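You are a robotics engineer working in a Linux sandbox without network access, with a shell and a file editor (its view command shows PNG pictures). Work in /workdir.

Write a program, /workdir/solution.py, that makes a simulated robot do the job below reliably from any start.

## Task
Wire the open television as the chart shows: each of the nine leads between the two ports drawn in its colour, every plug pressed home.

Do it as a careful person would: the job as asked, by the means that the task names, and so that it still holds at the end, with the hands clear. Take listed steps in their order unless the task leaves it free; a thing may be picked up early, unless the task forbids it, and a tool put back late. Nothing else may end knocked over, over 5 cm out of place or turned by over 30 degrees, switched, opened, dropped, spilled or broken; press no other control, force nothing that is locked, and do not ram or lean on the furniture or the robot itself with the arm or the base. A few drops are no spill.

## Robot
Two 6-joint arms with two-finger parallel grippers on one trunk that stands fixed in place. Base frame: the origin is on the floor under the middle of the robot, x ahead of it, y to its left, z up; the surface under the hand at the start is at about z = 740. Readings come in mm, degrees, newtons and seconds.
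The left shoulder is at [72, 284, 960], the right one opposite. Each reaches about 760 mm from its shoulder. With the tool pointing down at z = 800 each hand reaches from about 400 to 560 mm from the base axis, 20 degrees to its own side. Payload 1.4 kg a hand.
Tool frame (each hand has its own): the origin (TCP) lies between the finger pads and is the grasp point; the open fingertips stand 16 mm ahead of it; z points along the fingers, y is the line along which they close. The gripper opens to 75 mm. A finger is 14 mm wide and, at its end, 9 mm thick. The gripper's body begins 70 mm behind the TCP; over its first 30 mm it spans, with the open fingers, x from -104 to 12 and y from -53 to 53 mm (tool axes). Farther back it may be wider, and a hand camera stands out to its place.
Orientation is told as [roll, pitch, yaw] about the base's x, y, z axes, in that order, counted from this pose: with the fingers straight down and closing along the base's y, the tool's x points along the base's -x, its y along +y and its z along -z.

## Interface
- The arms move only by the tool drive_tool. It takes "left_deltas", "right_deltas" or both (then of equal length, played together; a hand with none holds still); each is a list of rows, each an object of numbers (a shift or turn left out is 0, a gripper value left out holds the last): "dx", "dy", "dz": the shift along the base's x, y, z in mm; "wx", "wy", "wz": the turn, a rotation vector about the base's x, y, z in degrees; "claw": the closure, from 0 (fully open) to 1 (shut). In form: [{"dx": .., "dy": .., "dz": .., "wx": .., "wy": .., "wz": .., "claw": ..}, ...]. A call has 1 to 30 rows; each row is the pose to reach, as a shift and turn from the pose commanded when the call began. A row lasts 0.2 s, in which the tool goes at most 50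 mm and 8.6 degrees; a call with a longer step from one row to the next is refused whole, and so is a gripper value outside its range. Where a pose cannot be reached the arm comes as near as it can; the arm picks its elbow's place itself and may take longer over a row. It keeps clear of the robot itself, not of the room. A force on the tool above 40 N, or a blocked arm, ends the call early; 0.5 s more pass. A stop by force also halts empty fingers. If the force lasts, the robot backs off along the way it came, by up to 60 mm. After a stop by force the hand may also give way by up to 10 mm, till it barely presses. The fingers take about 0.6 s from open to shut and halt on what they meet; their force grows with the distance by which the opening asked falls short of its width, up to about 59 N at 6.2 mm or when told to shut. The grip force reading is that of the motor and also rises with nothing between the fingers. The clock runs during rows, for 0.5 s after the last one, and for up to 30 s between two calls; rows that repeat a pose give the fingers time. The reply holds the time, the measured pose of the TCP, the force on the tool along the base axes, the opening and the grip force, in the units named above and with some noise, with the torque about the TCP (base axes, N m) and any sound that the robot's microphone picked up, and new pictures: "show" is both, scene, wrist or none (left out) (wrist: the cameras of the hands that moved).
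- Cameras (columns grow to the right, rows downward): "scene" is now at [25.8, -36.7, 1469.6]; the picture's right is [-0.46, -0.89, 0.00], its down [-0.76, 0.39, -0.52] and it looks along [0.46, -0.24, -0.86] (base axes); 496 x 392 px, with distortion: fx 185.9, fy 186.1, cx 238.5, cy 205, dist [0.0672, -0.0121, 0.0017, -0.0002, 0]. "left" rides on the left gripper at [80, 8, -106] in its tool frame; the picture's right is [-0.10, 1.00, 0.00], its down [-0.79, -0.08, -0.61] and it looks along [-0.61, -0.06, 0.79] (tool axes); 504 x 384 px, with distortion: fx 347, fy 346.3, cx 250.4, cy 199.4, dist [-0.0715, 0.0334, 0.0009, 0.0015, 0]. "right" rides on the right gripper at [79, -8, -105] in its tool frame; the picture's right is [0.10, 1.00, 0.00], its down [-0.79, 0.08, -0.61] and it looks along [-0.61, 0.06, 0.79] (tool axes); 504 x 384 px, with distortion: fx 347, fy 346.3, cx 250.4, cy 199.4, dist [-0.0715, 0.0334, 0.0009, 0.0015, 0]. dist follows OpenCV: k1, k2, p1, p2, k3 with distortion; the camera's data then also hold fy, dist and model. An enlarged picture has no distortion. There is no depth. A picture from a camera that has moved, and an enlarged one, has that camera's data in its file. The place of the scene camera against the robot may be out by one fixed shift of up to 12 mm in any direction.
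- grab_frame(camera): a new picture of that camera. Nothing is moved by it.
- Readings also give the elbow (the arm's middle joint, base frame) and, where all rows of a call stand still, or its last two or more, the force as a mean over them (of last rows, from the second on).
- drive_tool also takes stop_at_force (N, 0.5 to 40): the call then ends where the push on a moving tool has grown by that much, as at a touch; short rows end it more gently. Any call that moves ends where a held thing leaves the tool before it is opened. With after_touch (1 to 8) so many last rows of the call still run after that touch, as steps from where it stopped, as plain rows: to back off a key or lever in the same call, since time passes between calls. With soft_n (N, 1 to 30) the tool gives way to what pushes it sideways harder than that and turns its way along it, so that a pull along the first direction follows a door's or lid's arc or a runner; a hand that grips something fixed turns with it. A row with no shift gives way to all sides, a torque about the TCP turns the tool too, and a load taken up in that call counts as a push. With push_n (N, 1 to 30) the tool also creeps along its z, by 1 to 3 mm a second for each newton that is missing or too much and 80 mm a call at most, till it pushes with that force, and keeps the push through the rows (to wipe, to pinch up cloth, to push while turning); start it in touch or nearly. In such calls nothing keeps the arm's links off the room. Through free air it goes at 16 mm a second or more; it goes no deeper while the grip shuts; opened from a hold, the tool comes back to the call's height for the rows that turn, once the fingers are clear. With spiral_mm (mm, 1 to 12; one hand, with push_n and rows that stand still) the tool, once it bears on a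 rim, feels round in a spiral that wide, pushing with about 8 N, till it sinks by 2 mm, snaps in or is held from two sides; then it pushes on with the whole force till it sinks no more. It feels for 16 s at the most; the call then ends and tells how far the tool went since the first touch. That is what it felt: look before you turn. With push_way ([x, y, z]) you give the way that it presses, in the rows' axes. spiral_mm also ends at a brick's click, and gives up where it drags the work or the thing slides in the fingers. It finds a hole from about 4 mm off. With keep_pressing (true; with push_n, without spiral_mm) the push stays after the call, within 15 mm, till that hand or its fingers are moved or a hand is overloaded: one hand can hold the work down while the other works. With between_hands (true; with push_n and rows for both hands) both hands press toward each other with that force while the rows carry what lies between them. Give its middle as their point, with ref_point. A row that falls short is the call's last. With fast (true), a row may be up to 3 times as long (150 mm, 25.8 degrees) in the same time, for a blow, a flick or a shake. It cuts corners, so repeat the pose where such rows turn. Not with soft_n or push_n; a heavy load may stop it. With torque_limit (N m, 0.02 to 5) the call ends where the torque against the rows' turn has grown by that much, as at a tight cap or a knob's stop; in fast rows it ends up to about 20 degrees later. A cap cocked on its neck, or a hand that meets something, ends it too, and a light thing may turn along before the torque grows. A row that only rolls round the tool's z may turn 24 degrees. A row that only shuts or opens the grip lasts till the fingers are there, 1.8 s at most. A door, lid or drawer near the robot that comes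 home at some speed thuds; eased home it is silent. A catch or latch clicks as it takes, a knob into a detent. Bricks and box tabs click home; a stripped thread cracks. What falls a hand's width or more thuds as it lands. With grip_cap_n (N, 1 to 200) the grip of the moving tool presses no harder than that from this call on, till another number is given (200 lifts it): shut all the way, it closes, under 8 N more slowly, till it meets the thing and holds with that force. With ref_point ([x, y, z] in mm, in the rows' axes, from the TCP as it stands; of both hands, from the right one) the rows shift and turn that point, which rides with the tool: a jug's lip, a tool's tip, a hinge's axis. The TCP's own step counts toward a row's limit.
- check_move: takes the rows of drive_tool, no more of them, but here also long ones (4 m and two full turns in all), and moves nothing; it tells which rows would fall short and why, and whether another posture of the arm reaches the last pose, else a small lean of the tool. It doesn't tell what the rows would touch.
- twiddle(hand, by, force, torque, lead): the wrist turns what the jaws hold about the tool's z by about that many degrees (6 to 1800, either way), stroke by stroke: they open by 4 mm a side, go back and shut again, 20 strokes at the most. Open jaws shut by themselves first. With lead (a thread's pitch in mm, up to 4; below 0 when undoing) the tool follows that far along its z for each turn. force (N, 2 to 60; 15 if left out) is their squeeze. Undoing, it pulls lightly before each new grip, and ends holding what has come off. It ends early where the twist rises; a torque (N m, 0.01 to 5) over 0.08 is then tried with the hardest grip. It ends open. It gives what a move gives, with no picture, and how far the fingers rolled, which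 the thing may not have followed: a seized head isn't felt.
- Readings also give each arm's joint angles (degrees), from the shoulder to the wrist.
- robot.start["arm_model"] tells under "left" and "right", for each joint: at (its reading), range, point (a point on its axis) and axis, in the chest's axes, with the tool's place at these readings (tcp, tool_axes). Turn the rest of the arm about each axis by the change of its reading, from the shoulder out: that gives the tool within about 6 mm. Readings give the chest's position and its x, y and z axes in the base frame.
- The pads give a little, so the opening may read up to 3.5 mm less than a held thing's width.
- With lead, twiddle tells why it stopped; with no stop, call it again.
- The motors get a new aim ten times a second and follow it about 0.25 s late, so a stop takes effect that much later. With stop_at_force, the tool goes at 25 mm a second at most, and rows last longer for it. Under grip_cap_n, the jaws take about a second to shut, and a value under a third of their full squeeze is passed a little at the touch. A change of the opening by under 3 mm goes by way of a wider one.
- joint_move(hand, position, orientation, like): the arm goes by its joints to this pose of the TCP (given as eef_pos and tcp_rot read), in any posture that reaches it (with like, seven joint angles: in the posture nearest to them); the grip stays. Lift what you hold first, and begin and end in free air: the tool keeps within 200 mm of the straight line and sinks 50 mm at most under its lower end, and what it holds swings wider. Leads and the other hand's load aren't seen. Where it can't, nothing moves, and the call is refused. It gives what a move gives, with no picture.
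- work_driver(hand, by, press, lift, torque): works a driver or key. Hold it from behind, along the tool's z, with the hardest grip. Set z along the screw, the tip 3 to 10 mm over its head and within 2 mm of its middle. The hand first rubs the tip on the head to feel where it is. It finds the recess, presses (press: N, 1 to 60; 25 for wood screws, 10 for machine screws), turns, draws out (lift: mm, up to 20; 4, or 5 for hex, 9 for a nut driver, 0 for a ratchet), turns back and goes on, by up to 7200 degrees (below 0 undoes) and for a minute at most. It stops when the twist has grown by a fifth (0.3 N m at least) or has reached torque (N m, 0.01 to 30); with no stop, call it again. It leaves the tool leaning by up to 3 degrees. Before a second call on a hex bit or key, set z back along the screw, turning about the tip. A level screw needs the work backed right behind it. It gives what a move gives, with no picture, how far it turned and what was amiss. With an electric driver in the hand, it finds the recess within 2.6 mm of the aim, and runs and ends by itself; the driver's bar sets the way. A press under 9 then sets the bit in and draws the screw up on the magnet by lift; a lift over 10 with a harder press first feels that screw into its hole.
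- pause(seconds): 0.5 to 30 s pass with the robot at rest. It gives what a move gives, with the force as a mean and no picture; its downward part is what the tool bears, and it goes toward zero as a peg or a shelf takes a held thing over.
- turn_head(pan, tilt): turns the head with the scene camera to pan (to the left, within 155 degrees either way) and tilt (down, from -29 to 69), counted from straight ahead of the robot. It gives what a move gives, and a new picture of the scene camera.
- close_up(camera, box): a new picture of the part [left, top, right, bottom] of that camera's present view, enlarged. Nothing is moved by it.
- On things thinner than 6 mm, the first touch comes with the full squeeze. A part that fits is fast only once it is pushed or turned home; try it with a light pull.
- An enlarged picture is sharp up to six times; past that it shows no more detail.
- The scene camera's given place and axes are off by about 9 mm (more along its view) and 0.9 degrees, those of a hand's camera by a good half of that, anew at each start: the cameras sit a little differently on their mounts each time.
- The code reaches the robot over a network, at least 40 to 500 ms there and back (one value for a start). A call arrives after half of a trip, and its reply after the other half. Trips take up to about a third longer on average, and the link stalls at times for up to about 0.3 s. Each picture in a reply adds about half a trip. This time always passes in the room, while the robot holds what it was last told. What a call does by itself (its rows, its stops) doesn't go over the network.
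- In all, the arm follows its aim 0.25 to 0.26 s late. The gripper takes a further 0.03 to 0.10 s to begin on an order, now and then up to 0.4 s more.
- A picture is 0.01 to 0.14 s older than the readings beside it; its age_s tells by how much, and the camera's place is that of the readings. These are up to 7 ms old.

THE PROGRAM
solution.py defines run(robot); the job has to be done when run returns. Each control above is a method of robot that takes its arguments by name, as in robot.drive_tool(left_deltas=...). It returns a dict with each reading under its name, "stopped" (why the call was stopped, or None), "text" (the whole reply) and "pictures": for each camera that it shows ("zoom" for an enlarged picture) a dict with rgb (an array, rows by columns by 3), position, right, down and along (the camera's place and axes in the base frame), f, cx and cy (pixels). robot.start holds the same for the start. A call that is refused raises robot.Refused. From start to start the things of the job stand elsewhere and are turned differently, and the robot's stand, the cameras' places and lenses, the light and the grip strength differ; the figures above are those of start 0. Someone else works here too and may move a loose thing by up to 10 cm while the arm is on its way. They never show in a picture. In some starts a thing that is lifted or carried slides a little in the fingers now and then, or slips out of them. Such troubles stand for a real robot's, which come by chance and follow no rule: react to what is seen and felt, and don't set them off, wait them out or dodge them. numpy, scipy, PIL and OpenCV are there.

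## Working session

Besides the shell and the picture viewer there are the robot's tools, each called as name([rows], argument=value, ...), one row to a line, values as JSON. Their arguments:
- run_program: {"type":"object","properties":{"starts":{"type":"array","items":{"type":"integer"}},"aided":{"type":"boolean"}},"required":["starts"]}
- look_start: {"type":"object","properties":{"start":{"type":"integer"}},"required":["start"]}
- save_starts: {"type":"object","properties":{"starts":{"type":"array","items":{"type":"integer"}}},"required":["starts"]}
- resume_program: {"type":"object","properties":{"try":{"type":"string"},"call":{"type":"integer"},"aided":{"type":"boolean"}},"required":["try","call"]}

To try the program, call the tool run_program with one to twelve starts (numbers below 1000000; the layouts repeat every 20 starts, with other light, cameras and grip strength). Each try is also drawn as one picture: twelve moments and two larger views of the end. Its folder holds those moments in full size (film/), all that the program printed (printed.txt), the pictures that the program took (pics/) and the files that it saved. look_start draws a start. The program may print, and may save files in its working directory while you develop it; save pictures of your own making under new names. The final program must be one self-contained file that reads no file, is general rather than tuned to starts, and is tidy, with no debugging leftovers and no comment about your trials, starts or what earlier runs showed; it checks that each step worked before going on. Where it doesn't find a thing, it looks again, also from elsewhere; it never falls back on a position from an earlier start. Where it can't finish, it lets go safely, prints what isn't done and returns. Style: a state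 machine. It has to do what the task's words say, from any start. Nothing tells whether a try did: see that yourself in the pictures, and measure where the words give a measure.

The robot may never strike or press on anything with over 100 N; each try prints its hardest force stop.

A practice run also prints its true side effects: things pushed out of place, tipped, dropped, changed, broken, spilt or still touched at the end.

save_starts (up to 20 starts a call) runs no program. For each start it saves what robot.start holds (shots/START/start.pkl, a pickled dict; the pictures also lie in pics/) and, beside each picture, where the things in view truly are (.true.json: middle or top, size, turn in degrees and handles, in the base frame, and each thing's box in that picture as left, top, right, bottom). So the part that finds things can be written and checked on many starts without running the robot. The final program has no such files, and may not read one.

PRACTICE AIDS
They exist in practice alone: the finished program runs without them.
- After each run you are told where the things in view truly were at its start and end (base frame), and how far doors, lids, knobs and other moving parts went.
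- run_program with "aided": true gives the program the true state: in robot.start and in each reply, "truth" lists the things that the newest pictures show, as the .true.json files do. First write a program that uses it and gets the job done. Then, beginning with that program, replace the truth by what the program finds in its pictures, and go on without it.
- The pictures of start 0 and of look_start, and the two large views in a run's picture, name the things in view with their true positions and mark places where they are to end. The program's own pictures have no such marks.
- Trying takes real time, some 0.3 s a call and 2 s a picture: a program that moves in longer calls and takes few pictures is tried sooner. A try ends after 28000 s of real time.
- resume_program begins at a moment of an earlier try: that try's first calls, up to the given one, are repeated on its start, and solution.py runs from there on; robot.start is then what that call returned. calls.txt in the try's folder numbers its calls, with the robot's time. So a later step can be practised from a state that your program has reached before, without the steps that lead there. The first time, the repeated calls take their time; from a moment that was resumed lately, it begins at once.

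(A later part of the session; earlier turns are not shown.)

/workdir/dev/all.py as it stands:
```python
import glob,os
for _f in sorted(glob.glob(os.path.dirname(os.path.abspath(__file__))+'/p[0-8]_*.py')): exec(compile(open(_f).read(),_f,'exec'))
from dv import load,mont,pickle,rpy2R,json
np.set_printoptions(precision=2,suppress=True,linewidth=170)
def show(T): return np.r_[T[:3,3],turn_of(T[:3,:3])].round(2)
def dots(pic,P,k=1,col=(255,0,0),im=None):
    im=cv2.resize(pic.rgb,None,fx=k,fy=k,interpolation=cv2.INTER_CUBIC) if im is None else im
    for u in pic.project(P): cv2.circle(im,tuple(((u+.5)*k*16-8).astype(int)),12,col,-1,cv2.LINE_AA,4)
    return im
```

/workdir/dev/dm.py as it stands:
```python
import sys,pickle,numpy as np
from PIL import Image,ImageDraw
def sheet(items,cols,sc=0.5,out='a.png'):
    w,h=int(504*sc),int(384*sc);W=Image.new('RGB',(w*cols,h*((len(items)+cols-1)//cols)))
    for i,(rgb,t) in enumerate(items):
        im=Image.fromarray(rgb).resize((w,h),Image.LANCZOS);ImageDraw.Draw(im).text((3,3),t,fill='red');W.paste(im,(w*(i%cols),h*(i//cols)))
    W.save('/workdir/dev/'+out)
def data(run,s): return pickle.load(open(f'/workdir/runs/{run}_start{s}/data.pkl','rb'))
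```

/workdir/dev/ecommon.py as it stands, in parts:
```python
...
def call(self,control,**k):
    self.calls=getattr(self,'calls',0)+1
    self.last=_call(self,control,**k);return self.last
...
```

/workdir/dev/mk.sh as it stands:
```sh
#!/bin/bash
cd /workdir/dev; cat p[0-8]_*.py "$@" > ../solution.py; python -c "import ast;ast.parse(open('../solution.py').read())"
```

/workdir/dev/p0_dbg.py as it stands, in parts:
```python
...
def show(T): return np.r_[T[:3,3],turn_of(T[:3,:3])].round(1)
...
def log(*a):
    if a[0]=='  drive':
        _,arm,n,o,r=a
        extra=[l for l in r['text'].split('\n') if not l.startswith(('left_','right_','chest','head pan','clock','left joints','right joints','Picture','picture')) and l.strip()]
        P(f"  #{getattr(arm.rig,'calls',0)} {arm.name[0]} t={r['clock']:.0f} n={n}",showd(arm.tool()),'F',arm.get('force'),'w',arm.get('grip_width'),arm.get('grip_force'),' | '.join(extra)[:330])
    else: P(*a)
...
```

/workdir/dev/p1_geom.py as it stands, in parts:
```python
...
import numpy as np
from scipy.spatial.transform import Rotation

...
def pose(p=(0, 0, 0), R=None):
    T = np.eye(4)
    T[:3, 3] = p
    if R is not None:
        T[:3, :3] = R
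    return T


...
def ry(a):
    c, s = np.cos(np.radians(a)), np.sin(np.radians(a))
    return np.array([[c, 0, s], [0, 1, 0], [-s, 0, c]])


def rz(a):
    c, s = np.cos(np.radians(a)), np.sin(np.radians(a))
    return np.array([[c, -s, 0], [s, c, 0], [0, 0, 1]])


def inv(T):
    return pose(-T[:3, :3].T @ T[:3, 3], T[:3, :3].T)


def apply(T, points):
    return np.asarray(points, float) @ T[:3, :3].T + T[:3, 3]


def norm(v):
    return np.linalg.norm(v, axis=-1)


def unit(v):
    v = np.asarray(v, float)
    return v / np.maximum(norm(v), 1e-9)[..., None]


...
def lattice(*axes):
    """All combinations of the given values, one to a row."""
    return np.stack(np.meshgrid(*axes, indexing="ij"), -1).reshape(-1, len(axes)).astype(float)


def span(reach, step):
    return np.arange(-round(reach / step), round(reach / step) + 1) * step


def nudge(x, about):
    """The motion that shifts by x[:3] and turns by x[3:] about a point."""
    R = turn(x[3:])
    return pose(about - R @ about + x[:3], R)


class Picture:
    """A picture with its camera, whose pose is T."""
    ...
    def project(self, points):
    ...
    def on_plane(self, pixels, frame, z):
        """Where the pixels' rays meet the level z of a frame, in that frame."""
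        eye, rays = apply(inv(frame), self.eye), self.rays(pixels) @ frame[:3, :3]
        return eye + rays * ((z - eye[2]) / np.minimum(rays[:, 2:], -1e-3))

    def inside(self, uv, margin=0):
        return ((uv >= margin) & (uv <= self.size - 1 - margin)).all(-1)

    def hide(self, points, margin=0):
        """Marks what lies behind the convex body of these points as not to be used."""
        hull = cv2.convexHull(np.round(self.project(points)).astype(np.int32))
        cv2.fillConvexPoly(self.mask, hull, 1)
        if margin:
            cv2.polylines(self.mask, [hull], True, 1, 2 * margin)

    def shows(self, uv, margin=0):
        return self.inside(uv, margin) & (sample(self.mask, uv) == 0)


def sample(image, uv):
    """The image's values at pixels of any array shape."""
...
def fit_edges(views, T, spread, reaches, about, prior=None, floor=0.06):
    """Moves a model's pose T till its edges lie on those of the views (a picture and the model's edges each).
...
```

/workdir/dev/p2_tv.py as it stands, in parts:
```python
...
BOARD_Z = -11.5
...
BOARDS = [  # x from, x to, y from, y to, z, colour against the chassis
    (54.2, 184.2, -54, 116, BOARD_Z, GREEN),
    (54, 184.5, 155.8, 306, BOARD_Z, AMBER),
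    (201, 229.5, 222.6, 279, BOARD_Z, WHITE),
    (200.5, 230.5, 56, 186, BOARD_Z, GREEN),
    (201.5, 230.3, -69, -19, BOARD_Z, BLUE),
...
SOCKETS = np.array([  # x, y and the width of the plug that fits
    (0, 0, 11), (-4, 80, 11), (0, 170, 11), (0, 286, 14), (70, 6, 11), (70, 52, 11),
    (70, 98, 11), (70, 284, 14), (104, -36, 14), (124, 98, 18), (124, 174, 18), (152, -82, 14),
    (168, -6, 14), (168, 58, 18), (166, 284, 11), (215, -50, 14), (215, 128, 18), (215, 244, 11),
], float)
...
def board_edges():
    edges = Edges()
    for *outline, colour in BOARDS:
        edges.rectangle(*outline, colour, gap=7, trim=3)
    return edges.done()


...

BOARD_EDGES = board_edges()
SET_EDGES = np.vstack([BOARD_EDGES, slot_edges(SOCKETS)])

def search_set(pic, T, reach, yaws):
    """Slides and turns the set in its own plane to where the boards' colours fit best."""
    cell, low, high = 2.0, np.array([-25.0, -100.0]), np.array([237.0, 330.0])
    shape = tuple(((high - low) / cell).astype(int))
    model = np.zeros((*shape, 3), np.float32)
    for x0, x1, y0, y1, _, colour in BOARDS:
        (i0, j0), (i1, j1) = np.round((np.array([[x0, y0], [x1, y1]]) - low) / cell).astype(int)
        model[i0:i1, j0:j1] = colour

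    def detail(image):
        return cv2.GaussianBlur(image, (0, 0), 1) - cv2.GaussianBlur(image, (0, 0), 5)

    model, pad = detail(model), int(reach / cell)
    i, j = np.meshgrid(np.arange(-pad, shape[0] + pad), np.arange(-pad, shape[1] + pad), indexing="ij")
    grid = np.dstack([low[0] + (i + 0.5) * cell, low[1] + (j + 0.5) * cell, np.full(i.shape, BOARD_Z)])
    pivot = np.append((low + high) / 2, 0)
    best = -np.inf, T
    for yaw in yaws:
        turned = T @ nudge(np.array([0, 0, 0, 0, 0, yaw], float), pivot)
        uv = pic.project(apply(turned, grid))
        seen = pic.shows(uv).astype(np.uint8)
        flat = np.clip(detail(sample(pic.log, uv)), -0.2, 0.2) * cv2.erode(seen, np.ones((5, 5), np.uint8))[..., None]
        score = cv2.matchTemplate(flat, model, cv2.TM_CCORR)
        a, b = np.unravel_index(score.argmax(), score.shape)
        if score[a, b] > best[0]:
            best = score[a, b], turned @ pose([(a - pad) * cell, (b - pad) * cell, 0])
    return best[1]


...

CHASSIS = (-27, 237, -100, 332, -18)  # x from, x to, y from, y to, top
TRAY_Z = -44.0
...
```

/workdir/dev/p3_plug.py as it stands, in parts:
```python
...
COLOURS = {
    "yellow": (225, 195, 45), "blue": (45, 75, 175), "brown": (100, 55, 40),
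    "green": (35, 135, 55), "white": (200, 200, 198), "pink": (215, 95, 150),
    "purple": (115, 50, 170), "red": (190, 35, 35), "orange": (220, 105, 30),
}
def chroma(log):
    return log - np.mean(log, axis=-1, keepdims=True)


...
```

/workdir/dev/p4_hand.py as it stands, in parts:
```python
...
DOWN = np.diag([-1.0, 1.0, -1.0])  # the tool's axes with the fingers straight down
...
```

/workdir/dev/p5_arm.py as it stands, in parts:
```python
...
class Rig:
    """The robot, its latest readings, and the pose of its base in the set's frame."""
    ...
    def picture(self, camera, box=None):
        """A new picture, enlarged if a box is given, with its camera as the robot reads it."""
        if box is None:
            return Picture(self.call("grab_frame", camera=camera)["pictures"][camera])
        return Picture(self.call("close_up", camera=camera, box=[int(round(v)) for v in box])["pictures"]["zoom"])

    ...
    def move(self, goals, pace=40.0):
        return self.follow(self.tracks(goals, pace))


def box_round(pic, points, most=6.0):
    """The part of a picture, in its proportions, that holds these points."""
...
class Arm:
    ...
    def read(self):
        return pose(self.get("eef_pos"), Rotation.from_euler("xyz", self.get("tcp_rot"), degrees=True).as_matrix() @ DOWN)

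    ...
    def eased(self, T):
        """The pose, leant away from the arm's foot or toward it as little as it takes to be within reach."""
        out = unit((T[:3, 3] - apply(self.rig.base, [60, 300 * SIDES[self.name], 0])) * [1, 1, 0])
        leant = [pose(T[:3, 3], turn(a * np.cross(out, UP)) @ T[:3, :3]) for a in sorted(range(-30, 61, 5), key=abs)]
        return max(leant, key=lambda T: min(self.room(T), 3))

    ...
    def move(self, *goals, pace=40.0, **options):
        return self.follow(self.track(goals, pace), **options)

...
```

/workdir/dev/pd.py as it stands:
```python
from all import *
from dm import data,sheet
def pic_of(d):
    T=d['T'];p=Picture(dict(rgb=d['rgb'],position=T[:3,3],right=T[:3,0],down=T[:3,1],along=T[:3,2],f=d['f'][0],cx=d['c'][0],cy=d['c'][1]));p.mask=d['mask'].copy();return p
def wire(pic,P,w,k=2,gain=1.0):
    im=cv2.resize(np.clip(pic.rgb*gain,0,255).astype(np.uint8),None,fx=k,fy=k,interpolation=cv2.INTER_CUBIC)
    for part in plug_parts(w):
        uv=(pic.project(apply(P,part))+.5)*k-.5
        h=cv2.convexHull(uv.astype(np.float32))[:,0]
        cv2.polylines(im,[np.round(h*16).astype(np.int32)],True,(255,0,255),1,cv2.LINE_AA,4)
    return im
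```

View /workdir/dev/a.png

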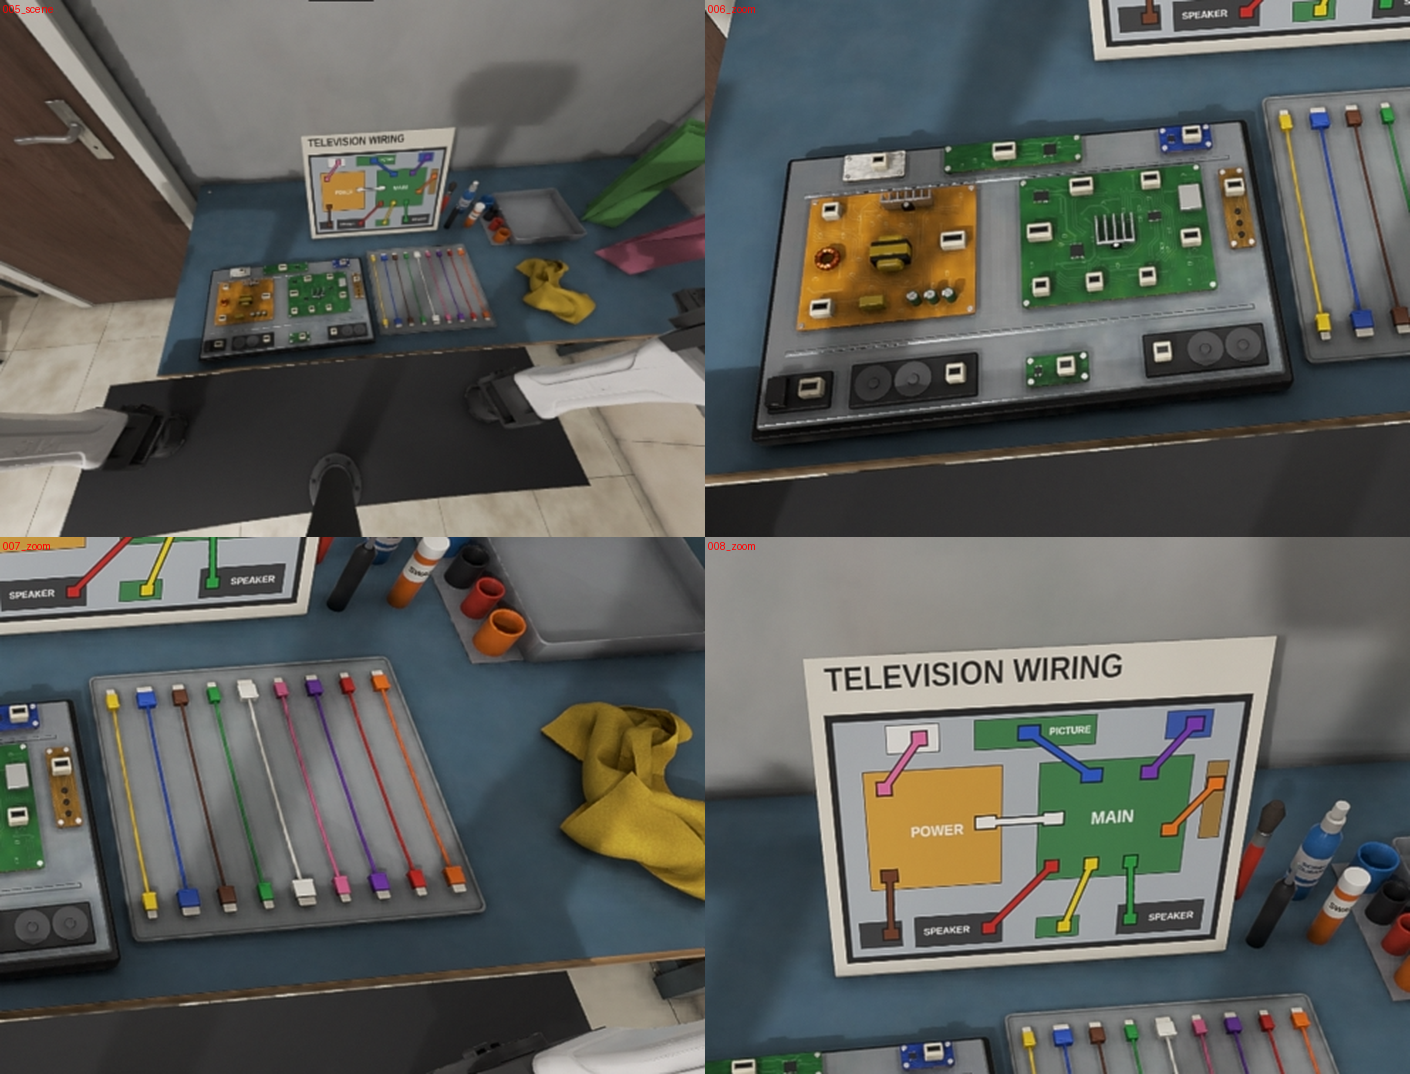

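```bash
cd /workdir/dev; cat > e29.py <<'E'
def run(robot):
    rig=Rig(robot);A,B=rig.arms['left'],rig.arms['right'];things=robot.start['truth'];out={'truth':things}
    A.move(pose([300,250,1000],DOWN),pose([100,580,1000],DOWN));B.move(pose([100,-600,1000],DOWN))
    rig.call('turn_head',pan=0,tilt=60);pic=rig.picture('scene');out['wide']=rig.last['pictures']['scene']
    t=[t for t in things if t['name']=='white lead'][0];c=np.array(t['centre'],float);yaw=[t for t in things if t['name']=='yellow plug'][0]['yaw']+90;R=rz(yaw)
    for tag,p,r in (('tray',c,200),('chart',c+R@[300,100,130],260),('tv',c+R@[0,400,0],260)):
        rig.picture('scene',box_round(pic,p+lattice([-r*.8,r*.8],[-r,r],[0])));out[tag]=rig.last['pictures']['zoom']
    if abs(yaw)<20:
        for tag,d in (('high',[110,0,150]),('low',[110,70,80]),('low2',[110,-70,80])):
            B.move(B.eased(pose(c+R@d,R@DOWN)),opening=60);rig.picture('right');out[tag]=rig.last['pictures']['right']
    pickle.dump(out,open('data.pkl','wb'))
E
./mk.sh ecommon.py etools.py e29.py
```

```text
(no output)
```

run_program(starts=[22,23,24,25,27,29,32,33,21,26], aided=true)

```text
start 22: the program ran to its end; ended at 16 s after 13 calls; force stops 0; side effects: none; picture: runs/040_start22/film.png
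truly, at the start (base frame, mm): yellow lead middle [391.0, -218.0, 746.0]; yellow plug middle [278.0, -211.0, 748.0], turned -94.0 degrees; yellow plug middle [504.0, -226.0, 748.0], turned -94.0 degrees; blue lead middle [389.0, -253.0, 746.0]; blue plug middle [276.0, -246.0, 748.0], turned -94.0 degrees; blue plug middle [501.0, -261.0, 748.0], turned -94.0 degrees; brown lead middle [386.0, -288.0, 746.0]; brown plug middle [274.0, -280.0, 748.0], turned -94.0 degrees; brown plug middle [499.0, -296.0, 748.0], turned -94.0 degrees; green lead middle [384.0, -323.0, 746.0]; green plug middle [271.0, -315.0, 748.0], turned -94.0 degrees; green plug middle [497.0, -331.0, 748.0], turned -94.0 degrees; white lead middle [382.0, -358.0, 746.0]; white plug middle [269.0, -350.0, 748.0], turned -94.0 degrees; white plug middle [494.0, -366.0, 748.0], turned -94.0 degrees; pink lead middle [379.0, -393.0, 746.0]
truly, at the end (base frame, mm): yellow lead middle [391.0, -218.0, 746.0]; yellow plug middle [278.0, -211.0, 748.0], turned -94.0 degrees; yellow plug middle [504.0, -226.0, 748.0], turned -94.0 degrees; blue lead middle [389.0, -253.0, 746.0]; blue plug middle [276.0, -246.0, 748.0], turned -94.0 degrees; blue plug middle [501.0, -261.0, 748.0], turned -94.0 degrees; brown lead middle [386.0, -288.0, 746.0]; brown plug middle [274.0, -280.0, 748.0], turned -94.0 degrees; brown plug middle [499.0, -296.0, 748.0], turned -94.0 degrees; green lead middle [384.0, -323.0, 746.0]; green plug middle [271.0, -315.0, 748.0], turned -94.0 degrees; green plug middle [497.0, -331.0, 748.0], turned -94.0 degrees; white lead middle [382.0, -358.0, 746.0]; white plug middle [269.0, -350.0, 748.0], turned -94.0 degrees; white plug middle [494.0, -366.0, 748.0], turned -94.0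 degrees; pink lead middle [379.0, -393.0, 746.0]

start 23: the program ran to its end; ended at 20 s after 13 calls; force stops 0; side effects: none; picture: runs/040_start23/film.png
truly, at the start (base frame, mm): yellow lead middle [382.0, -165.0, 746.0]; yellow plug middle [269.0, -174.0, 748.0], turned -86.0 degrees; blue lead middle [384.0, -200.0, 746.0]; blue plug middle [272.0, -209.0, 748.0], turned -86.0 degrees; blue plug middle [497.0, -191.0, 748.0], turned -86.0 degrees; brown lead middle [387.0, -235.0, 746.0]; brown plug middle [274.0, -244.0, 748.0], turned -86.0 degrees; brown plug middle [500.0, -226.0, 748.0], turned -86.0 degrees; green lead middle [390.0, -270.0, 746.0]; green plug middle [277.0, -278.0, 748.0], turned -86.0 degrees; green plug middle [502.0, -261.0, 748.0], turned -86.0 degrees; white lead middle [392.0, -305.0, 746.0]; white plug middle [280.0, -313.0, 748.0], turned -86.0 degrees; white plug middle [505.0, -296.0, 748.0], turned -86.0 degrees; pink lead middle [395.0, -340.0, 746.0]; pink plug middle [282.0, -348.0, 748.0], turned -86.0 degrees
truly, at the end (base frame, mm): yellow lead middle [382.0, -165.0, 746.0]; yellow plug middle [269.0, -174.0, 748.0], turned -86.0 degrees; yellow plug middle [494.0, -157.0, 748.0], turned -86.0 degrees; blue lead middle [384.0, -200.0, 746.0]; blue plug middle [272.0, -209.0, 748.0], turned -86.0 degrees; blue plug middle [497.0, -191.0, 748.0], turned -86.0 degrees; brown lead middle [387.0, -235.0, 746.0]; brown plug middle [274.0, -244.0, 748.0], turned -86.0 degrees; brown plug middle [500.0, -226.0, 748.0], turned -86.0 degrees; green lead middle [390.0, -270.0, 746.0]; green plug middle [277.0, -278.0, 748.0], turned -86.0 degrees; green plug middle [502.0, -261.0,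 748.0], turned -86.0 degrees; white lead middle [392.0, -305.0, 746.0]; white plug middle [280.0, -313.0, 748.0], turned -86.0 degrees; white plug middle [505.0, -296.0, 748.0], turned -86.0 degrees; pink lead middle [395.0, -340.0, 746.0]

start 24: the program ran to its end; ended at 17 s after 13 calls; force stops 0; side effects: none; picture: runs/040_start24/film.png
truly, at the start (base frame, mm): yellow lead middle [350.0, -215.0, 746.0]; yellow plug middle [237.0, -212.0, 748.0], turned -92.0 degrees; yellow plug middle [463.0, -218.0, 748.0], turned -92.0 degrees; blue lead middle [349.0, -250.0, 746.0]; blue plug middle [236.0, -247.0, 748.0], turned -92.0 degrees; blue plug middle [462.0, -253.0, 748.0], turned -92.0 degrees; brown lead middle [348.0, -285.0, 746.0]; brown plug middle [235.0, -282.0, 748.0], turned -92.0 degrees; brown plug middle [461.0, -288.0, 748.0], turned -92.0 degrees; green lead middle [347.0, -320.0, 746.0]; green plug middle [234.0, -317.0, 748.0], turned -92.0 degrees; green plug middle [460.0, -323.0, 748.0], turned -92.0 degrees; white lead middle [346.0, -355.0, 746.0]; white plug middle [233.0, -352.0, 748.0], turned -92.0 degrees; white plug middle [459.0, -358.0, 748.0], turned -92.0 degrees; pink lead middle [345.0, -390.0, 746.0]
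truly, at the end (base frame, mm): yellow lead middle [350.0, -215.0, 746.0]; yellow plug middle [237.0, -212.0, 748.0], turned -92.0 degrees; yellow plug middle [463.0, -218.0, 748.0], turned -92.0 degrees; blue lead middle [349.0, -250.0, 746.0]; blue plug middle [236.0, -247.0, 748.0], turned -92.0 degrees; blue plug middle [462.0, -253.0, 748.0], turned -92.0 degrees; brown lead middle [348.0, -285.0, 746.0]; brown plug middle [235.0, -282.0, 748.0], turned -92.0 degrees; brown plug middle [461.0, -288.0, 748.0], turned -92.0 degrees; green lead middle [347.0, -320.0, 746.0]; green plug middle [234.0, -317.0, 748.0], turned -92.0 degrees; green plug middle [460.0, -323.0, 748.0], turned -92.0 degrees; white lead middle [346.0, -355.0, 746.0]; white plug middle [233.0, -352.0, 748.0], turned -92.0 degrees; white plug middle [459.0, -358.0, 748.0], turned -92.0 degrees; pink lead middle [345.0, -390.0, 746.0]

start 25: the program ran to its end; ended at 19 s after 13 calls; force stops 0; side effects: none; picture: runs/040_start25/film.png
truly, at the start (base frame, mm): yellow lead middle [407.0, -176.0, 746.0]; yellow plug middle [294.0, -169.0, 748.0], turned -93.0 degrees; blue lead middle [405.0, -211.0, 746.0]; blue plug middle [292.0, -204.0, 748.0], turned -93.0 degrees; blue plug middle [518.0, -217.0, 748.0], turned -93.0 degrees; brown lead middle [403.0, -246.0, 746.0]; brown plug middle [290.0, -239.0, 748.0], turned -93.0 degrees; brown plug middle [516.0, -252.0, 748.0], turned -93.0 degrees; green lead middle [401.0, -281.0, 746.0]; green plug middle [288.0, -274.0, 748.0], turned -93.0 degrees; green plug middle [514.0, -287.0, 748.0], turned -93.0 degrees; white lead middle [399.0, -316.0, 746.0]; white plug middle [286.0, -309.0, 748.0],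 turned -93.0 degrees; white plug middle [512.0, -322.0, 748.0], turned -93.0 degrees; pink lead middle [397.0, -350.0, 746.0]; pink plug middle [284.0, -344.0, 748.0], turned -93.0 degrees
truly, at the end (base frame, mm): yellow lead middle [407.0, -176.0, 746.0]; yellow plug middle [294.0, -169.0, 748.0], turned -93.0 degrees; yellow plug middle [520.0, -182.0, 748.0], turned -93.0 degrees; blue lead middle [405.0, -211.0, 746.0]; blue plug middle [292.0, -204.0, 748.0], turned -93.0 degrees; blue plug middle [518.0, -217.0, 748.0], turned -93.0 degrees; brown lead middle [403.0, -246.0, 746.0]; brown plug middle [290.0, -239.0, 748.0], turned -93.0 degrees; brown plug middle [516.0, -252.0, 748.0], turned -93.0 degrees; green lead middle [401.0, -281.0, 746.0]; green plug middle [288.0, -274.0, 748.0], turned -93.0 degrees; green plug middle [514.0, -287.0, 748.0], turned -93.0 degrees; white lead middle [399.0, -316.0, 746.0]; white plug middle [286.0, -309.0, 748.0], turned -93.0 degrees; white plug middle [512.0, -322.0, 748.0], turned -93.0 degrees; pink lead middle [397.0, -350.0, 746.0]

start 27: the program ran to its end; ended at 18 s after 13 calls; force stops 0; side effects: none; picture: runs/040_start27/film.png
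truly, at the start (base frame, mm): yellow lead middle [346.0, -215.0, 746.0]; yellow plug middle [233.0, -213.0, 748.0], turned -91.0 degrees; yellow plug middle [459.0, -218.0, 748.0], turned -91.0 degrees; blue lead middle [345.0, -250.0, 746.0]; blue plug middle [232.0, -248.0, 748.0], turned -91.0 degrees; blue plug middle [458.0, -253.0, 748.0], turned -91.0 degrees; brown lead middle [344.0, -285.0, 746.0]; brown plug middle [231.0, -283.0, 748.0], turned -91.0 degrees; brown plug middle [457.0, -288.0, 748.0], turned -91.0 degrees; green lead middle [343.0, -320.0, 746.0]; green plug middle [231.0, -318.0, 748.0], turned -91.0 degrees; green plug middle [456.0, -323.0, 748.0], turned -91.0 degrees; white lead middle [343.0, -355.0, 746.0]; white plug middle [230.0, -353.0, 748.0], turned -91.0 degrees; white plug middle [456.0, -358.0, 748.0], turned -91.0 degrees; pink lead middle [342.0, -390.0, 746.0]
truly, at the end (base frame, mm): yellow lead middle [346.0, -215.0, 746.0]; yellow plug middle [233.0, -213.0, 748.0], turned -91.0 degrees; yellow plug middle [459.0, -218.0, 748.0], turned -91.0 degrees; blue lead middle [345.0, -250.0, 746.0]; blue plug middle [232.0, -248.0, 748.0], turned -91.0 degrees; blue plug middle [458.0, -253.0, 748.0], turned -91.0 degrees; brown lead middle [344.0, -285.0, 746.0]; brown plug middle [231.0, -283.0, 748.0], turned -91.0 degrees; brown plug middle [457.0, -288.0, 748.0], turned -91.0 degrees; green lead middle [343.0, -320.0, 746.0]; green plug middle [231.0, -318.0, 748.0], turned -91.0 degrees; green plug middle [456.0, -323.0, 748.0], turned -91.0 degrees; white lead middle [343.0, -355.0, 746.0]; white plug middle [230.0, -353.0, 748.0], turned -91.0 degrees; white plug middle [456.0, -358.0, 748.0], turned -91.0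 degrees; pink lead middle [342.0, -390.0, 746.0]

start 29: the program ran to its end; ended at 24 s after 13 calls; force stops 0; side effects: none; picture: runs/040_start29/film.png
truly, at the start (base frame, mm): yellow lead middle [338.0, -165.0, 746.0]; yellow plug middle [225.0, -165.0, 748.0], turned -90.0 degrees; yellow plug middle [451.0, -165.0, 748.0], turned -90.0 degrees; blue lead middle [338.0, -200.0, 746.0]; blue plug middle [225.0, -200.0, 748.0], turned -90.0 degrees; blue plug middle [451.0, -200.0, 748.0], turned -90.0 degrees; brown lead middle [338.0, -235.0, 746.0]; brown plug middle [225.0, -235.0, 748.0], turned -90.0 degrees; brown plug middle [451.0, -235.0, 748.0], turned -90.0 degrees; green lead middle [338.0, -270.0, 746.0]; green plug middle [225.0, -270.0, 748.0], turned -90.0 degrees; green plug middle [451.0, -270.0, 748.0], turned -90.0 degrees; white lead middle [338.0, -305.0, 746.0]; white plug middle [225.0, -305.0, 748.0], turned -90.0 degrees; white plug middle [451.0, -305.0, 748.0], turned -90.0 degrees; pink lead middle [338.0, -340.0, 746.0]
truly, at the end (base frame, mm): yellow lead middle [338.0, -165.0, 746.0]; yellow plug middle [225.0, -165.0, 748.0], turned -90.0 degrees; yellow plug middle [451.0, -165.0, 748.0], turned -90.0 degrees; blue lead middle [338.0, -200.0, 746.0]; blue plug middle [225.0, -200.0, 748.0], turned -90.0 degrees; blue plug middle [451.0, -200.0, 748.0], turned -90.0 degrees; brown lead middle [338.0, -235.0, 746.0]; brown plug middle [225.0, -235.0, 748.0], turned -90.0 degrees; brown plug middle [451.0, -235.0, 748.0], turned -90.0 degrees; green lead middle [338.0, -270.0, 746.0]; green plug middle [225.0, -270.0, 748.0], turned -90.0 degrees; green plug middle [451.0, -270.0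, 748.0], turned -90.0 degrees; white lead middle [338.0, -305.0, 746.0]; white plug middle [225.0, -305.0, 748.0], turned -90.0 degrees; white plug middle [451.0, -305.0, 748.0], turned -90.0 degrees; pink lead middle [338.0, -340.0, 746.0]

start 32: the program ran to its end; ended at 16 s after 13 calls; force stops 0; side effects: none; picture: runs/040_start32/film.png
truly, at the start (base frame, mm): yellow lead middle [393.0, -123.0, 746.0]; yellow plug middle [281.0, -116.0, 748.0], turned -93.0 degrees; yellow plug middle [506.0, -130.0, 748.0], turned -93.0 degrees; blue lead middle [391.0, -158.0, 746.0]; blue plug middle [278.0, -151.0, 748.0], turned -93.0 degrees; blue plug middle [504.0, -165.0, 748.0], turned -93.0 degrees; brown lead middle [389.0, -193.0, 746.0]; brown plug middle [276.0, -186.0, 748.0], turned -93.0 degrees; green lead middle [387.0, -228.0, 746.0]; green plug middle [274.0, -221.0, 748.0], turned -93.0 degrees; green plug middle [500.0, -235.0, 748.0], turned -93.0 degrees; white lead middle [385.0, -263.0, 746.0]; white plug middle [272.0, -256.0, 748.0], turned -93.0 degrees; white plug middle [498.0, -270.0, 748.0], turned -93.0 degrees; pink lead middle [383.0, -298.0, 746.0]; pink plug middle [270.0, -291.0, 748.0], turned -93.0 degrees
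truly, at the end (base frame, mm): yellow lead middle [393.0, -123.0, 746.0]; yellow plug middle [281.0, -116.0, 748.0], turned -93.0 degrees; yellow plug middle [506.0, -130.0, 748.0], turned -93.0 degrees; blue lead middle [391.0, -158.0, 746.0]; blue plug middle [278.0, -151.0, 748.0], turned -93.0 degrees; brown lead middle [389.0, -193.0, 746.0]; brown plug middle [276.0, -186.0, 748.0], turned -93.0 degrees; brown plug middle [502.0, -200.0, 748.0], turned -93.0 degrees; green lead middle [387.0, -228.0, 746.0]; green plug middle [274.0, -221.0, 748.0], turned -93.0 degrees; green plug middle [500.0, -235.0, 748.0], turned -93.0 degrees; white lead middle [385.0, -263.0, 746.0]; white plug middle [272.0, -256.0, 748.0], turned -93.0 degrees; white plug middle [498.0, -270.0, 748.0], turned -93.0 degrees; pink lead middle [383.0, -298.0, 746.0]; pink plug middle [270.0, -291.0, 748.0], turned -93.0 degrees

start 33: the program ran to its end; ended at 21 s after 13 calls; force stops 0; side effects: none; picture: runs/040_start33/film.png
truly, at the start (base frame, mm): yellow lead middle [340.0, -167.0, 746.0]; yellow plug middle [227.0, -167.0, 748.0], turned -90.0 degrees; yellow plug middle [453.0, -167.0, 748.0], turned -90.0 degrees; blue lead middle [340.0, -202.0, 746.0]; blue plug middle [227.0, -202.0, 748.0], turned -90.0 degrees; blue plug middle [453.0, -202.0, 748.0], turned -90.0 degrees; brown lead middle [340.0, -237.0, 746.0]; brown plug middle [227.0, -237.0, 748.0], turned -90.0 degrees; brown plug middle [453.0, -237.0, 748.0], turned -90.0 degrees; green lead middle [340.0, -272.0, 746.0]; green plug middle [227.0, -272.0, 748.0], turned -90.0 degrees; green plug middle [453.0, -272.0, 748.0], turned -90.0 degrees; white lead middle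 [340.0, -307.0, 746.0]; white plug middle [227.0, -307.0, 748.0], turned -90.0 degrees; white plug middle [453.0, -307.0, 748.0], turned -90.0 degrees; pink lead middle [340.0, -342.0, 746.0]
truly, at the end (base frame, mm): yellow lead middle [340.0, -167.0, 746.0]; yellow plug middle [227.0, -167.0, 748.0], turned -90.0 degrees; yellow plug middle [453.0, -167.0, 748.0], turned -90.0 degrees; blue lead middle [340.0, -202.0, 746.0]; blue plug middle [227.0, -202.0, 748.0], turned -90.0 degrees; blue plug middle [453.0, -202.0, 748.0], turned -90.0 degrees; brown lead middle [340.0, -237.0, 746.0]; brown plug middle [227.0, -237.0, 748.0], turned -90.0 degrees; brown plug middle [453.0, -237.0, 748.0], turned -90.0 degrees; green lead middle [340.0, -272.0, 746.0]; green plug middle [227.0, -272.0, 748.0], turned -90.0 degrees; green plug middle [453.0, -272.0, 748.0], turned -90.0 degrees; white lead middle [340.0, -307.0, 746.0]; white plug middle [227.0, -307.0, 748.0], turned -90.0 degrees; white plug middle [453.0, -307.0, 748.0], turned -90.0 degrees; pink lead middle [340.0, -342.0, 746.0]

start 21: the program ran to its end; ended at 10 s after 7 calls; force stops 0; side effects: none; picture: runs/040_start21/film.png
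truly, at the start (base frame, mm): yellow lead middle [417.0, 184.0, 746.0]; yellow plug middle [337.0, 105.0, 748.0], turned -45.0 degrees; yellow plug middle [497.0, 264.0, 748.0], turned -45.0 degrees; blue lead middle [442.0, 159.0, 746.0]; blue plug middle [361.0, 80.0, 748.0], turned -45.0 degrees; blue plug middle [522.0, 239.0, 748.0], turned -45.0 degrees; brown lead middle [466.0, 135.0, 746.0]; brown plug middle [386.0, 55.0, 748.0], turned -45.0 degrees; brown plug middle [547.0, 214.0, 748.0], turned -45.0 degrees; green lead middle [491.0, 110.0, 746.0]; green plug middle [411.0, 30.0, 748.0], turned -45.0 degrees; green plug middle [571.0, 189.0, 748.0], turned -45.0 degrees; white lead middle [516.0, 85.0, 746.0]; white plug middle [435.0, 5.0, 748.0], turned -45.0 degrees; white plug middle [596.0, 164.0, 748.0], turned -45.0 degrees; pink lead middle [540.0, 60.0, 746.0]
truly, at the end (base frame, mm): yellow lead middle [417.0, 184.0, 746.0]; yellow plug middle [337.0, 105.0, 748.0], turned -45.0 degrees; yellow plug middle [497.0, 264.0, 748.0], turned -45.0 degrees; blue lead middle [442.0, 159.0, 746.0]; blue plug middle [361.0, 80.0, 748.0], turned -45.0 degrees; blue plug middle [522.0, 239.0, 748.0], turned -45.0 degrees; brown lead middle [466.0, 135.0, 746.0]; brown plug middle [386.0, 55.0, 748.0], turned -45.0 degrees; brown plug middle [547.0, 214.0, 748.0], turned -45.0 degrees; green lead middle [491.0, 110.0, 746.0]; green plug middle [411.0, 30.0, 748.0], turned -45.0 degrees; green plug middle [571.0, 189.0, 748.0], turned -45.0 degrees; white lead middle [516.0, 85.0, 746.0]; white plug middle [435.0, 5.0, 748.0], turned -45.0 degrees; white plug middle [596.0, 164.0, 748.0], turned -45.0 degrees; pink lead middle [540.0, 60.0,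 746.0]

start 26: the program ran to its end; ended at 13 s after 7 calls; force stops 0; side effects: none; picture: runs/040_start26/film.png
truly, at the start (base frame, mm): yellow lead middle [356.0, 264.0, 746.0]; yellow plug middle [276.0, 184.0, 748.0], turned -45.0 degrees; yellow plug middle [436.0, 344.0, 748.0], turned -45.0 degrees; blue lead middle [380.0, 239.0, 746.0]; blue plug middle [301.0, 159.0, 748.0], turned -45.0 degrees; blue plug middle [460.0, 319.0, 748.0], turned -45.0 degrees; brown lead middle [405.0, 214.0, 746.0]; brown plug middle [325.0, 134.0, 748.0], turned -45.0 degrees; brown plug middle [485.0, 294.0, 748.0], turned -45.0 degrees; green lead middle [430.0, 190.0, 746.0]; green plug middle [350.0, 110.0, 748.0], turned -45.0 degrees; green plug middle [510.0, 269.0, 748.0], turned -45.0 degrees; white lead middle [455.0, 165.0, 746.0]; white plug middle [375.0, 85.0, 748.0], turned -45.0 degrees; white plug middle [535.0, 245.0, 748.0], turned -45.0 degrees; pink lead middle [479.0, 140.0, 746.0]
truly, at the end (base frame, mm): yellow lead middle [356.0, 264.0, 746.0]; yellow plug middle [276.0, 184.0, 748.0], turned -45.0 degrees; yellow plug middle [436.0, 344.0, 748.0], turned -45.0 degrees; blue lead middle [380.0, 239.0, 746.0]; blue plug middle [301.0, 159.0, 748.0], turned -45.0 degrees; blue plug middle [460.0, 319.0, 748.0], turned -45.0 degrees; brown lead middle [405.0, 214.0, 746.0]; brown plug middle [325.0, 134.0, 748.0], turned -45.0 degrees; brown plug middle [485.0, 294.0, 748.0], turned -45.0 degrees; green lead middle [430.0, 190.0, 746.0]; green plug middle [350.0, 110.0, 748.0], turned -45.0 degrees; green plug middle [510.0, 269.0, 748.0], turned -45.0 degrees; white lead middle [455.0, 165.0, 746.0];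 white plug middle [375.0, 85.0, 748.0], turned -45.0 degrees; white plug middle [535.0, 245.0, 748.0], turned -45.0 degrees; pink lead middle [479.0, 140.0, 746.0]
```

```bash
cd /workdir/dev; cat > t3.py <<'E'
from pd import *
it=[]
for s in (22,23,24,25,27,29,32,33,21,26):
    try: D=data('040',s)
    except Exception as e: print(s,e);continue
    it+=[(D['wide']['rgb'],str(s)),(D['chart']['rgb'],str(s))]
sheet(it,5,0.62)
E
python t3.py
```

```text
(no output)
```

View /workdir/dev/a.png

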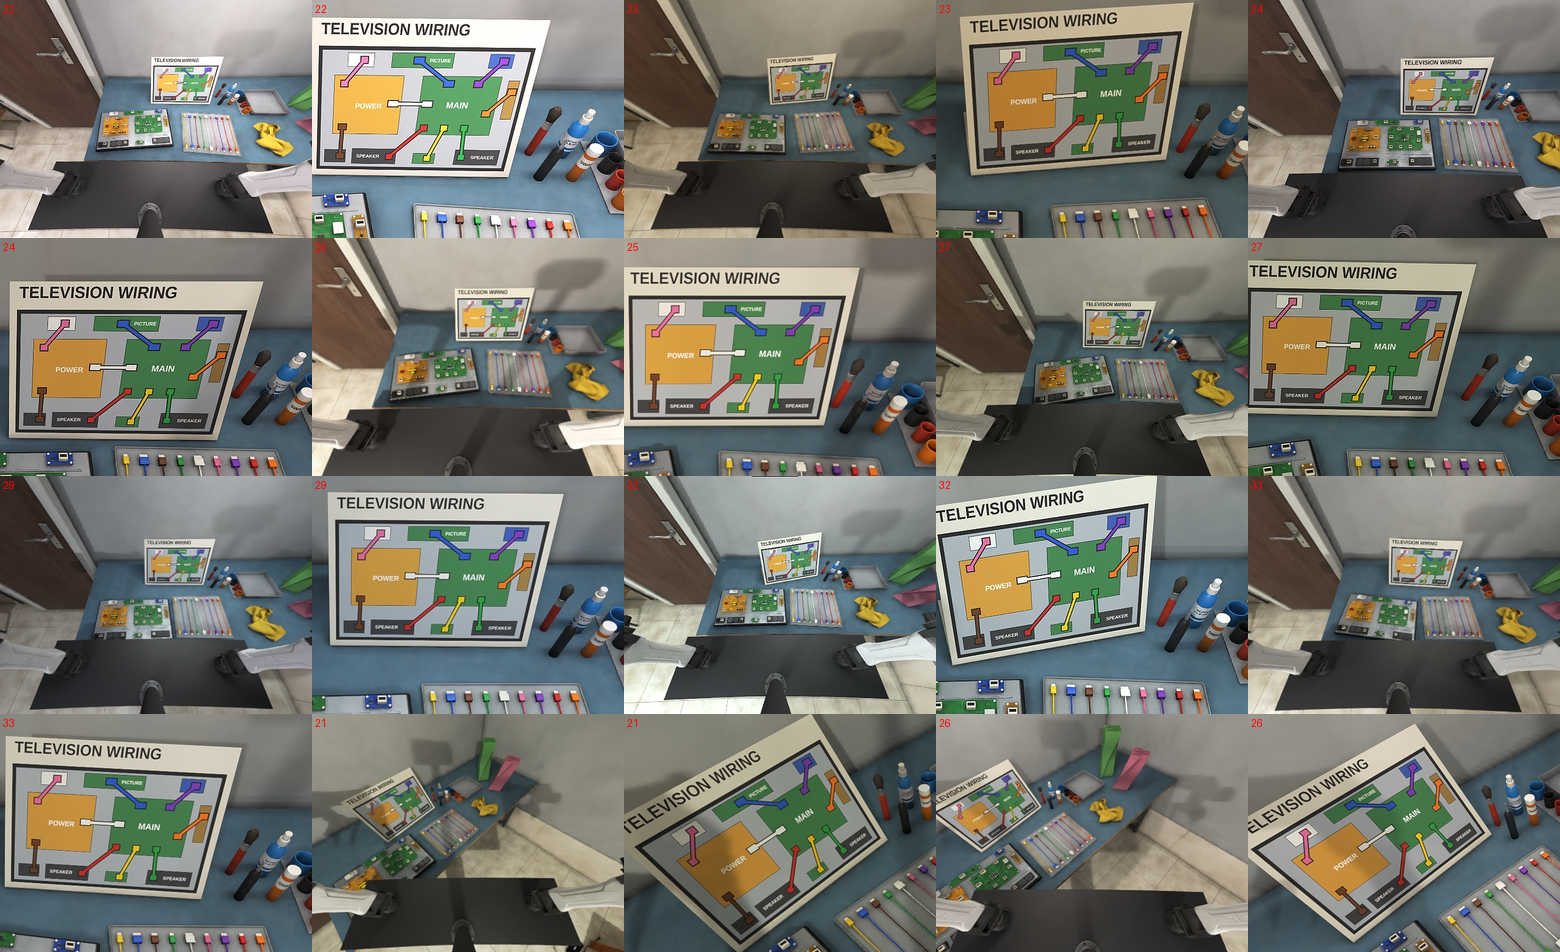

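```bash
cd /workdir/dev; mkdir -p old2; cp p[0-8]_*.py e26.py old2/; python - <<'E'
import re
s=open('p2_tv.py').read()
a=s.index('def search_set');b=s.index('CHASSIS = ')
s=s[:a]+'''def search_set(pic, T, reach, yaws, cell=2.0):
    """Slides and turns the set in its own plane to where the boards' colours fit best. Gives the score and the pose."""
    low, high = np.array([-25.0, -100.0]), np.array([237.0, 330.0])
    shape = tuple(((high - low) / cell).astype(int))
    model = np.zeros((*shape, 3), np.float32)
    for x0, x1, y0, y1, _, colour in BOARDS:
        (i0, j0), (i1, j1) = np.round((np.array([[x0, y0], [x1, y1]]) - low) / cell).astype(int)
        model[i0:i1, j0:j1] = colour

    def detail(image):
        return cv2.GaussianBlur(image, (0, 0), 1) - cv2.GaussianBlur(image, (0, 0), 5)

    model, pad = detail(model), int(reach / cell)
    i, j = np.meshgrid(np.arange(-pad, shape[0] + pad), np.arange(-pad, shape[1] + pad), indexing="ij")
    grid = np.dstack([low[0] + (i + 0.5) * cell, low[1] + (j + 0.5) * cell, np.full(i.shape, BOARD_Z)])
    best = -np.inf, T
    for yaw in yaws:
        turned = T @ nudge(np.array([0, 0, 0, 0, 0, yaw], float), SET_MIDDLE)
        uv = pic.project(apply(turned, grid))
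        seen = pic.shows(uv).astype(np.uint8)
        flat = np.clip(detail(sample(pic.log, uv)), -0.2, 0.2) * cv2.erode(seen, np.ones((5, 5), np.uint8))[..., None]
        score = cv2.matchTemplate(flat, model, cv2.TM_CCORR)
        a, b = np.unravel_index(score.argmax(), score.shape)
        if score[a, b] > best[0]:
            best = score[a, b], turned @ pose([(a - pad) * cell, (b - pad) * cell, 0])
    return best


def locate_set(pic, T, reach=30, yaws=(-6, -3, 0, 3, 6), spread=(20, 20, 15, 4, 4, 5)):
    """The set's pose from one picture and a guess T, with the share of its edges that fit and its uncertainty."""
    start = search_set(pic, T, reach, yaws)[1] if reach else T
    about = pic.on_plane(pic.c * [1, 0.7], start, 0)[0]
    rough = fit_edges([(pic, BOARD_EDGES)], start, spread, (12, 8, 5), about)[0]
    return fit_edges([(pic, SET_EDGES)], rough, spread, (4, 3, 2), about, prior=start)


def find_chart(pic):
    """Where the chart's drawing would hang if it were as large as the set, from a wide picture in the set's frame."""
    pic.hide(SET_CORNERS)
    tries = []
    for distance, yaw in lattice(800 * 1.09 ** np.arange(8), [-12, 0, 12]):
        middle = pic.eye + distance * unit(np.array([450, -50, 80]) - pic.eye)
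        tries.append(search_set(pic, pose(middle, rz(yaw) @ ry(-65)) @ pose(-SET_MIDDLE), 400, [0], 5.0))
    return max(tries, key=lambda found: found[0])[1]


def read_chart(pic, T):
    """The two sockets of each colour from an enlarged picture of the chart near the pose T, or None."""
    edges = BOARD_EDGES.copy()
    edges[:, 2] = BOARD_Z
    T, share, _ = fit_edges([(pic, edges)], T, (30, 30, 80, 12, 12, 8), (14, 10, 7, 5, 3, 3), SET_MIDDLE)
    spots = np.c_[SOCKETS[:, :2], np.full(len(SOCKETS), BOARD_Z)]
    uv = pic.project(apply(T, spots[:, None] + lattice(span(2, 1), span(3, 1), [0])))
    grey = sample(pic.log, pic.project(apply(T, lattice([36], np.arange(-80, 320, 10), [BOARD_Z]))))
    seen = np.median(sample(pic.log, uv), 1) - chroma(np.median(grey, 0) - np.log(CHART_GREY))
    names = list(COLOURS) * 2
    cost = np.array([unlikeness(seen, name) for name in names])
    order = linear_sum_assignment(cost)[1]
    pairs = {name: (order[k], order[k + len(COLOURS)]) for k, name in enumerate(COLOURS)}
    log("chart", share, cost[np.arange(len(names)), order].max())
    if share > 0.6 and pic.inside(uv).all() and all(SOCKETS[a, 2] == SOCKETS[b, 2] for a, b in pairs.values()):
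        return pairs
    return None


'''+s[b:]
s=s.replace('BOARD_EDGES = board_edges()','SET_MIDDLE = np.array([105, 116, BOARD_Z])\nSET_CORNERS = lattice([-35, 245], [-108, 340], [-49, 0])\nCHART_GREY = np.array([160, 168, 178])\nBOARD_EDGES = board_edges()')
open('p2_tv.py','w').write(s)
s=open('p1_geom.py').read()
s=s.replace('from scipy.spatial','from scipy.optimize import linear_sum_assignment\nfrom scipy.spatial')
open('p1_geom.py','w').write(s)
E
cat > t3.py <<'E'
from pd import *
import time
def find_set(pic):
    T=max((search_set(pic,pose([300,200*k,789],rz(45*k))@pose([0,0,0]),300,span(20,5),5.0) for k in (-1,0,1)),key=lambda f:f[0])[1]
    return locate_set(pic,T,0,spread=(20,20,4,1,1,5))
it=[];S={}
for s in (22,23,24,25,27,29,32,33,21,26):
    D=data('040',s);t=time.time();pic=Picture(D['wide']);T,sh,_=find_set(pic);S[s]=T
    pic.T=inv(T)@pic.T;C=find_chart(pic);z=Picture(D['chart']);z.T=inv(T)@z.T
    e=BOARD_EDGES.copy();e[:,2]=BOARD_Z
    C2,share,_=fit_edges([(z,e)],C,(30,30,80,12,12,8),(14,10,7,5,3,3),SET_MIDDLE)
    spots=np.c_[SOCKETS[:,:2],np.full(18,BOARD_Z)]
    print(s,show(T),round(sh,2),norm(apply(C2,SET_MIDDLE)-z.eye).round(),show(C2)[3:],round(share,2),round(time.time()-t,1))
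    it.append((dots(z,apply(C2,np.vstack([e[:,:3],spots]))),str(s)))
    seen=np.median(sample(z.log,z.project(apply(C2,spots[:,None]+lattice(span(2,1),span(3,1),[0])))),1)
    grey=np.median(sample(z.log,z.project(apply(C2,lattice([36],np.arange(-80,320,10),[BOARD_Z])))),0)
    if s in(22,23,25,21): print('   ',(np.exp(grey)-12).round(),*[(np.exp(seen[k])-12).round().astype(int) for k in (1,13,3,0,9,14,12,2,8)])
pickle.dump(S,open('sets040.pkl','wb'))
sheet(it[2:],4,0.75)
E
python t3.py
```

```text
22 [318.56 -27.42 795.18   0.52   0.11   4.54] 0.72 1042.0 [ -3.67 -61.06  -4.93] 0.92 1.6
    [212. 211. 218.] [253 235  53] [ 68 121 245] [133  77  54] [ 64 198  88] [255 255 255] [254 137 196] [171  84 231] [237  60  54] [254 160  63]
23 [279.44  40.34 792.82   0.8   -0.07  -1.32] 0.66 1048.0 [  2.9  -60.99   6.98] 0.93 1.3
    [144. 140. 129.] [199 160  21] [ 43  73 149] [89 50 31] [ 41 125  48] [208 197 173] [195  85 112] [107  50 135] [172  38  30] [213  96  24]
24 [226.91 -64.43 801.45  -0.39   0.45   0.41] 0.86 948.0 [ -1.83 -60.88  -1.49] 0.93 1.3
25 [291.11  19.69 790.18   0.21   0.1    7.75] 0.69 1043.0 [ -3.88 -60.42  -6.64] 0.92 1.4
    [180. 179. 174.] [234 202  32] [ 53  92 193] [120  68  45] [ 51 156  64] [237 230 216] [233 114 155] [129  61 173] [208  49  41] [237 117  32]
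27 [246.21 -50.74 792.82   0.11   0.22   9.1 ] 0.76 1006.0 [ -5.31 -59.97  -9.45] 0.93 1.4
29 [212.55 -19.16 788.11   0.21  -0.15   1.79] 0.65 1012.0 [ -1.94 -60.27  -2.23] 0.92 1.4
32 [300.35  29.51 788.87   0.    -0.32   1.44] 0.67 1033.0 [  4.85 -60.86  10.13] 0.92 1.3
33 [213.72  14.91 783.11  -0.15  -0.4   -8.29] 0.65 1005.0 [  1.75 -59.93   3.17] 0.93 1.4
21 [232.31 258.13 791.79   0.35  -0.14  45.8 ] 0.49 1065.0 [  1.81 -60.7    4.32] 0.91 1.5
    [141. 146. 139.] [194 164  24] [ 41  73 153] [60 36 22] [ 41 129  53] [200 198 181] [137  62  82] [100  50 138] [173  41  34] [205  97  26]
26 [177.21 311.16 782.69  -1.02   0.38  45.5 ] 0.62 1089.0 [  3.74 -60.6    5.02] 0.92 1.5
```

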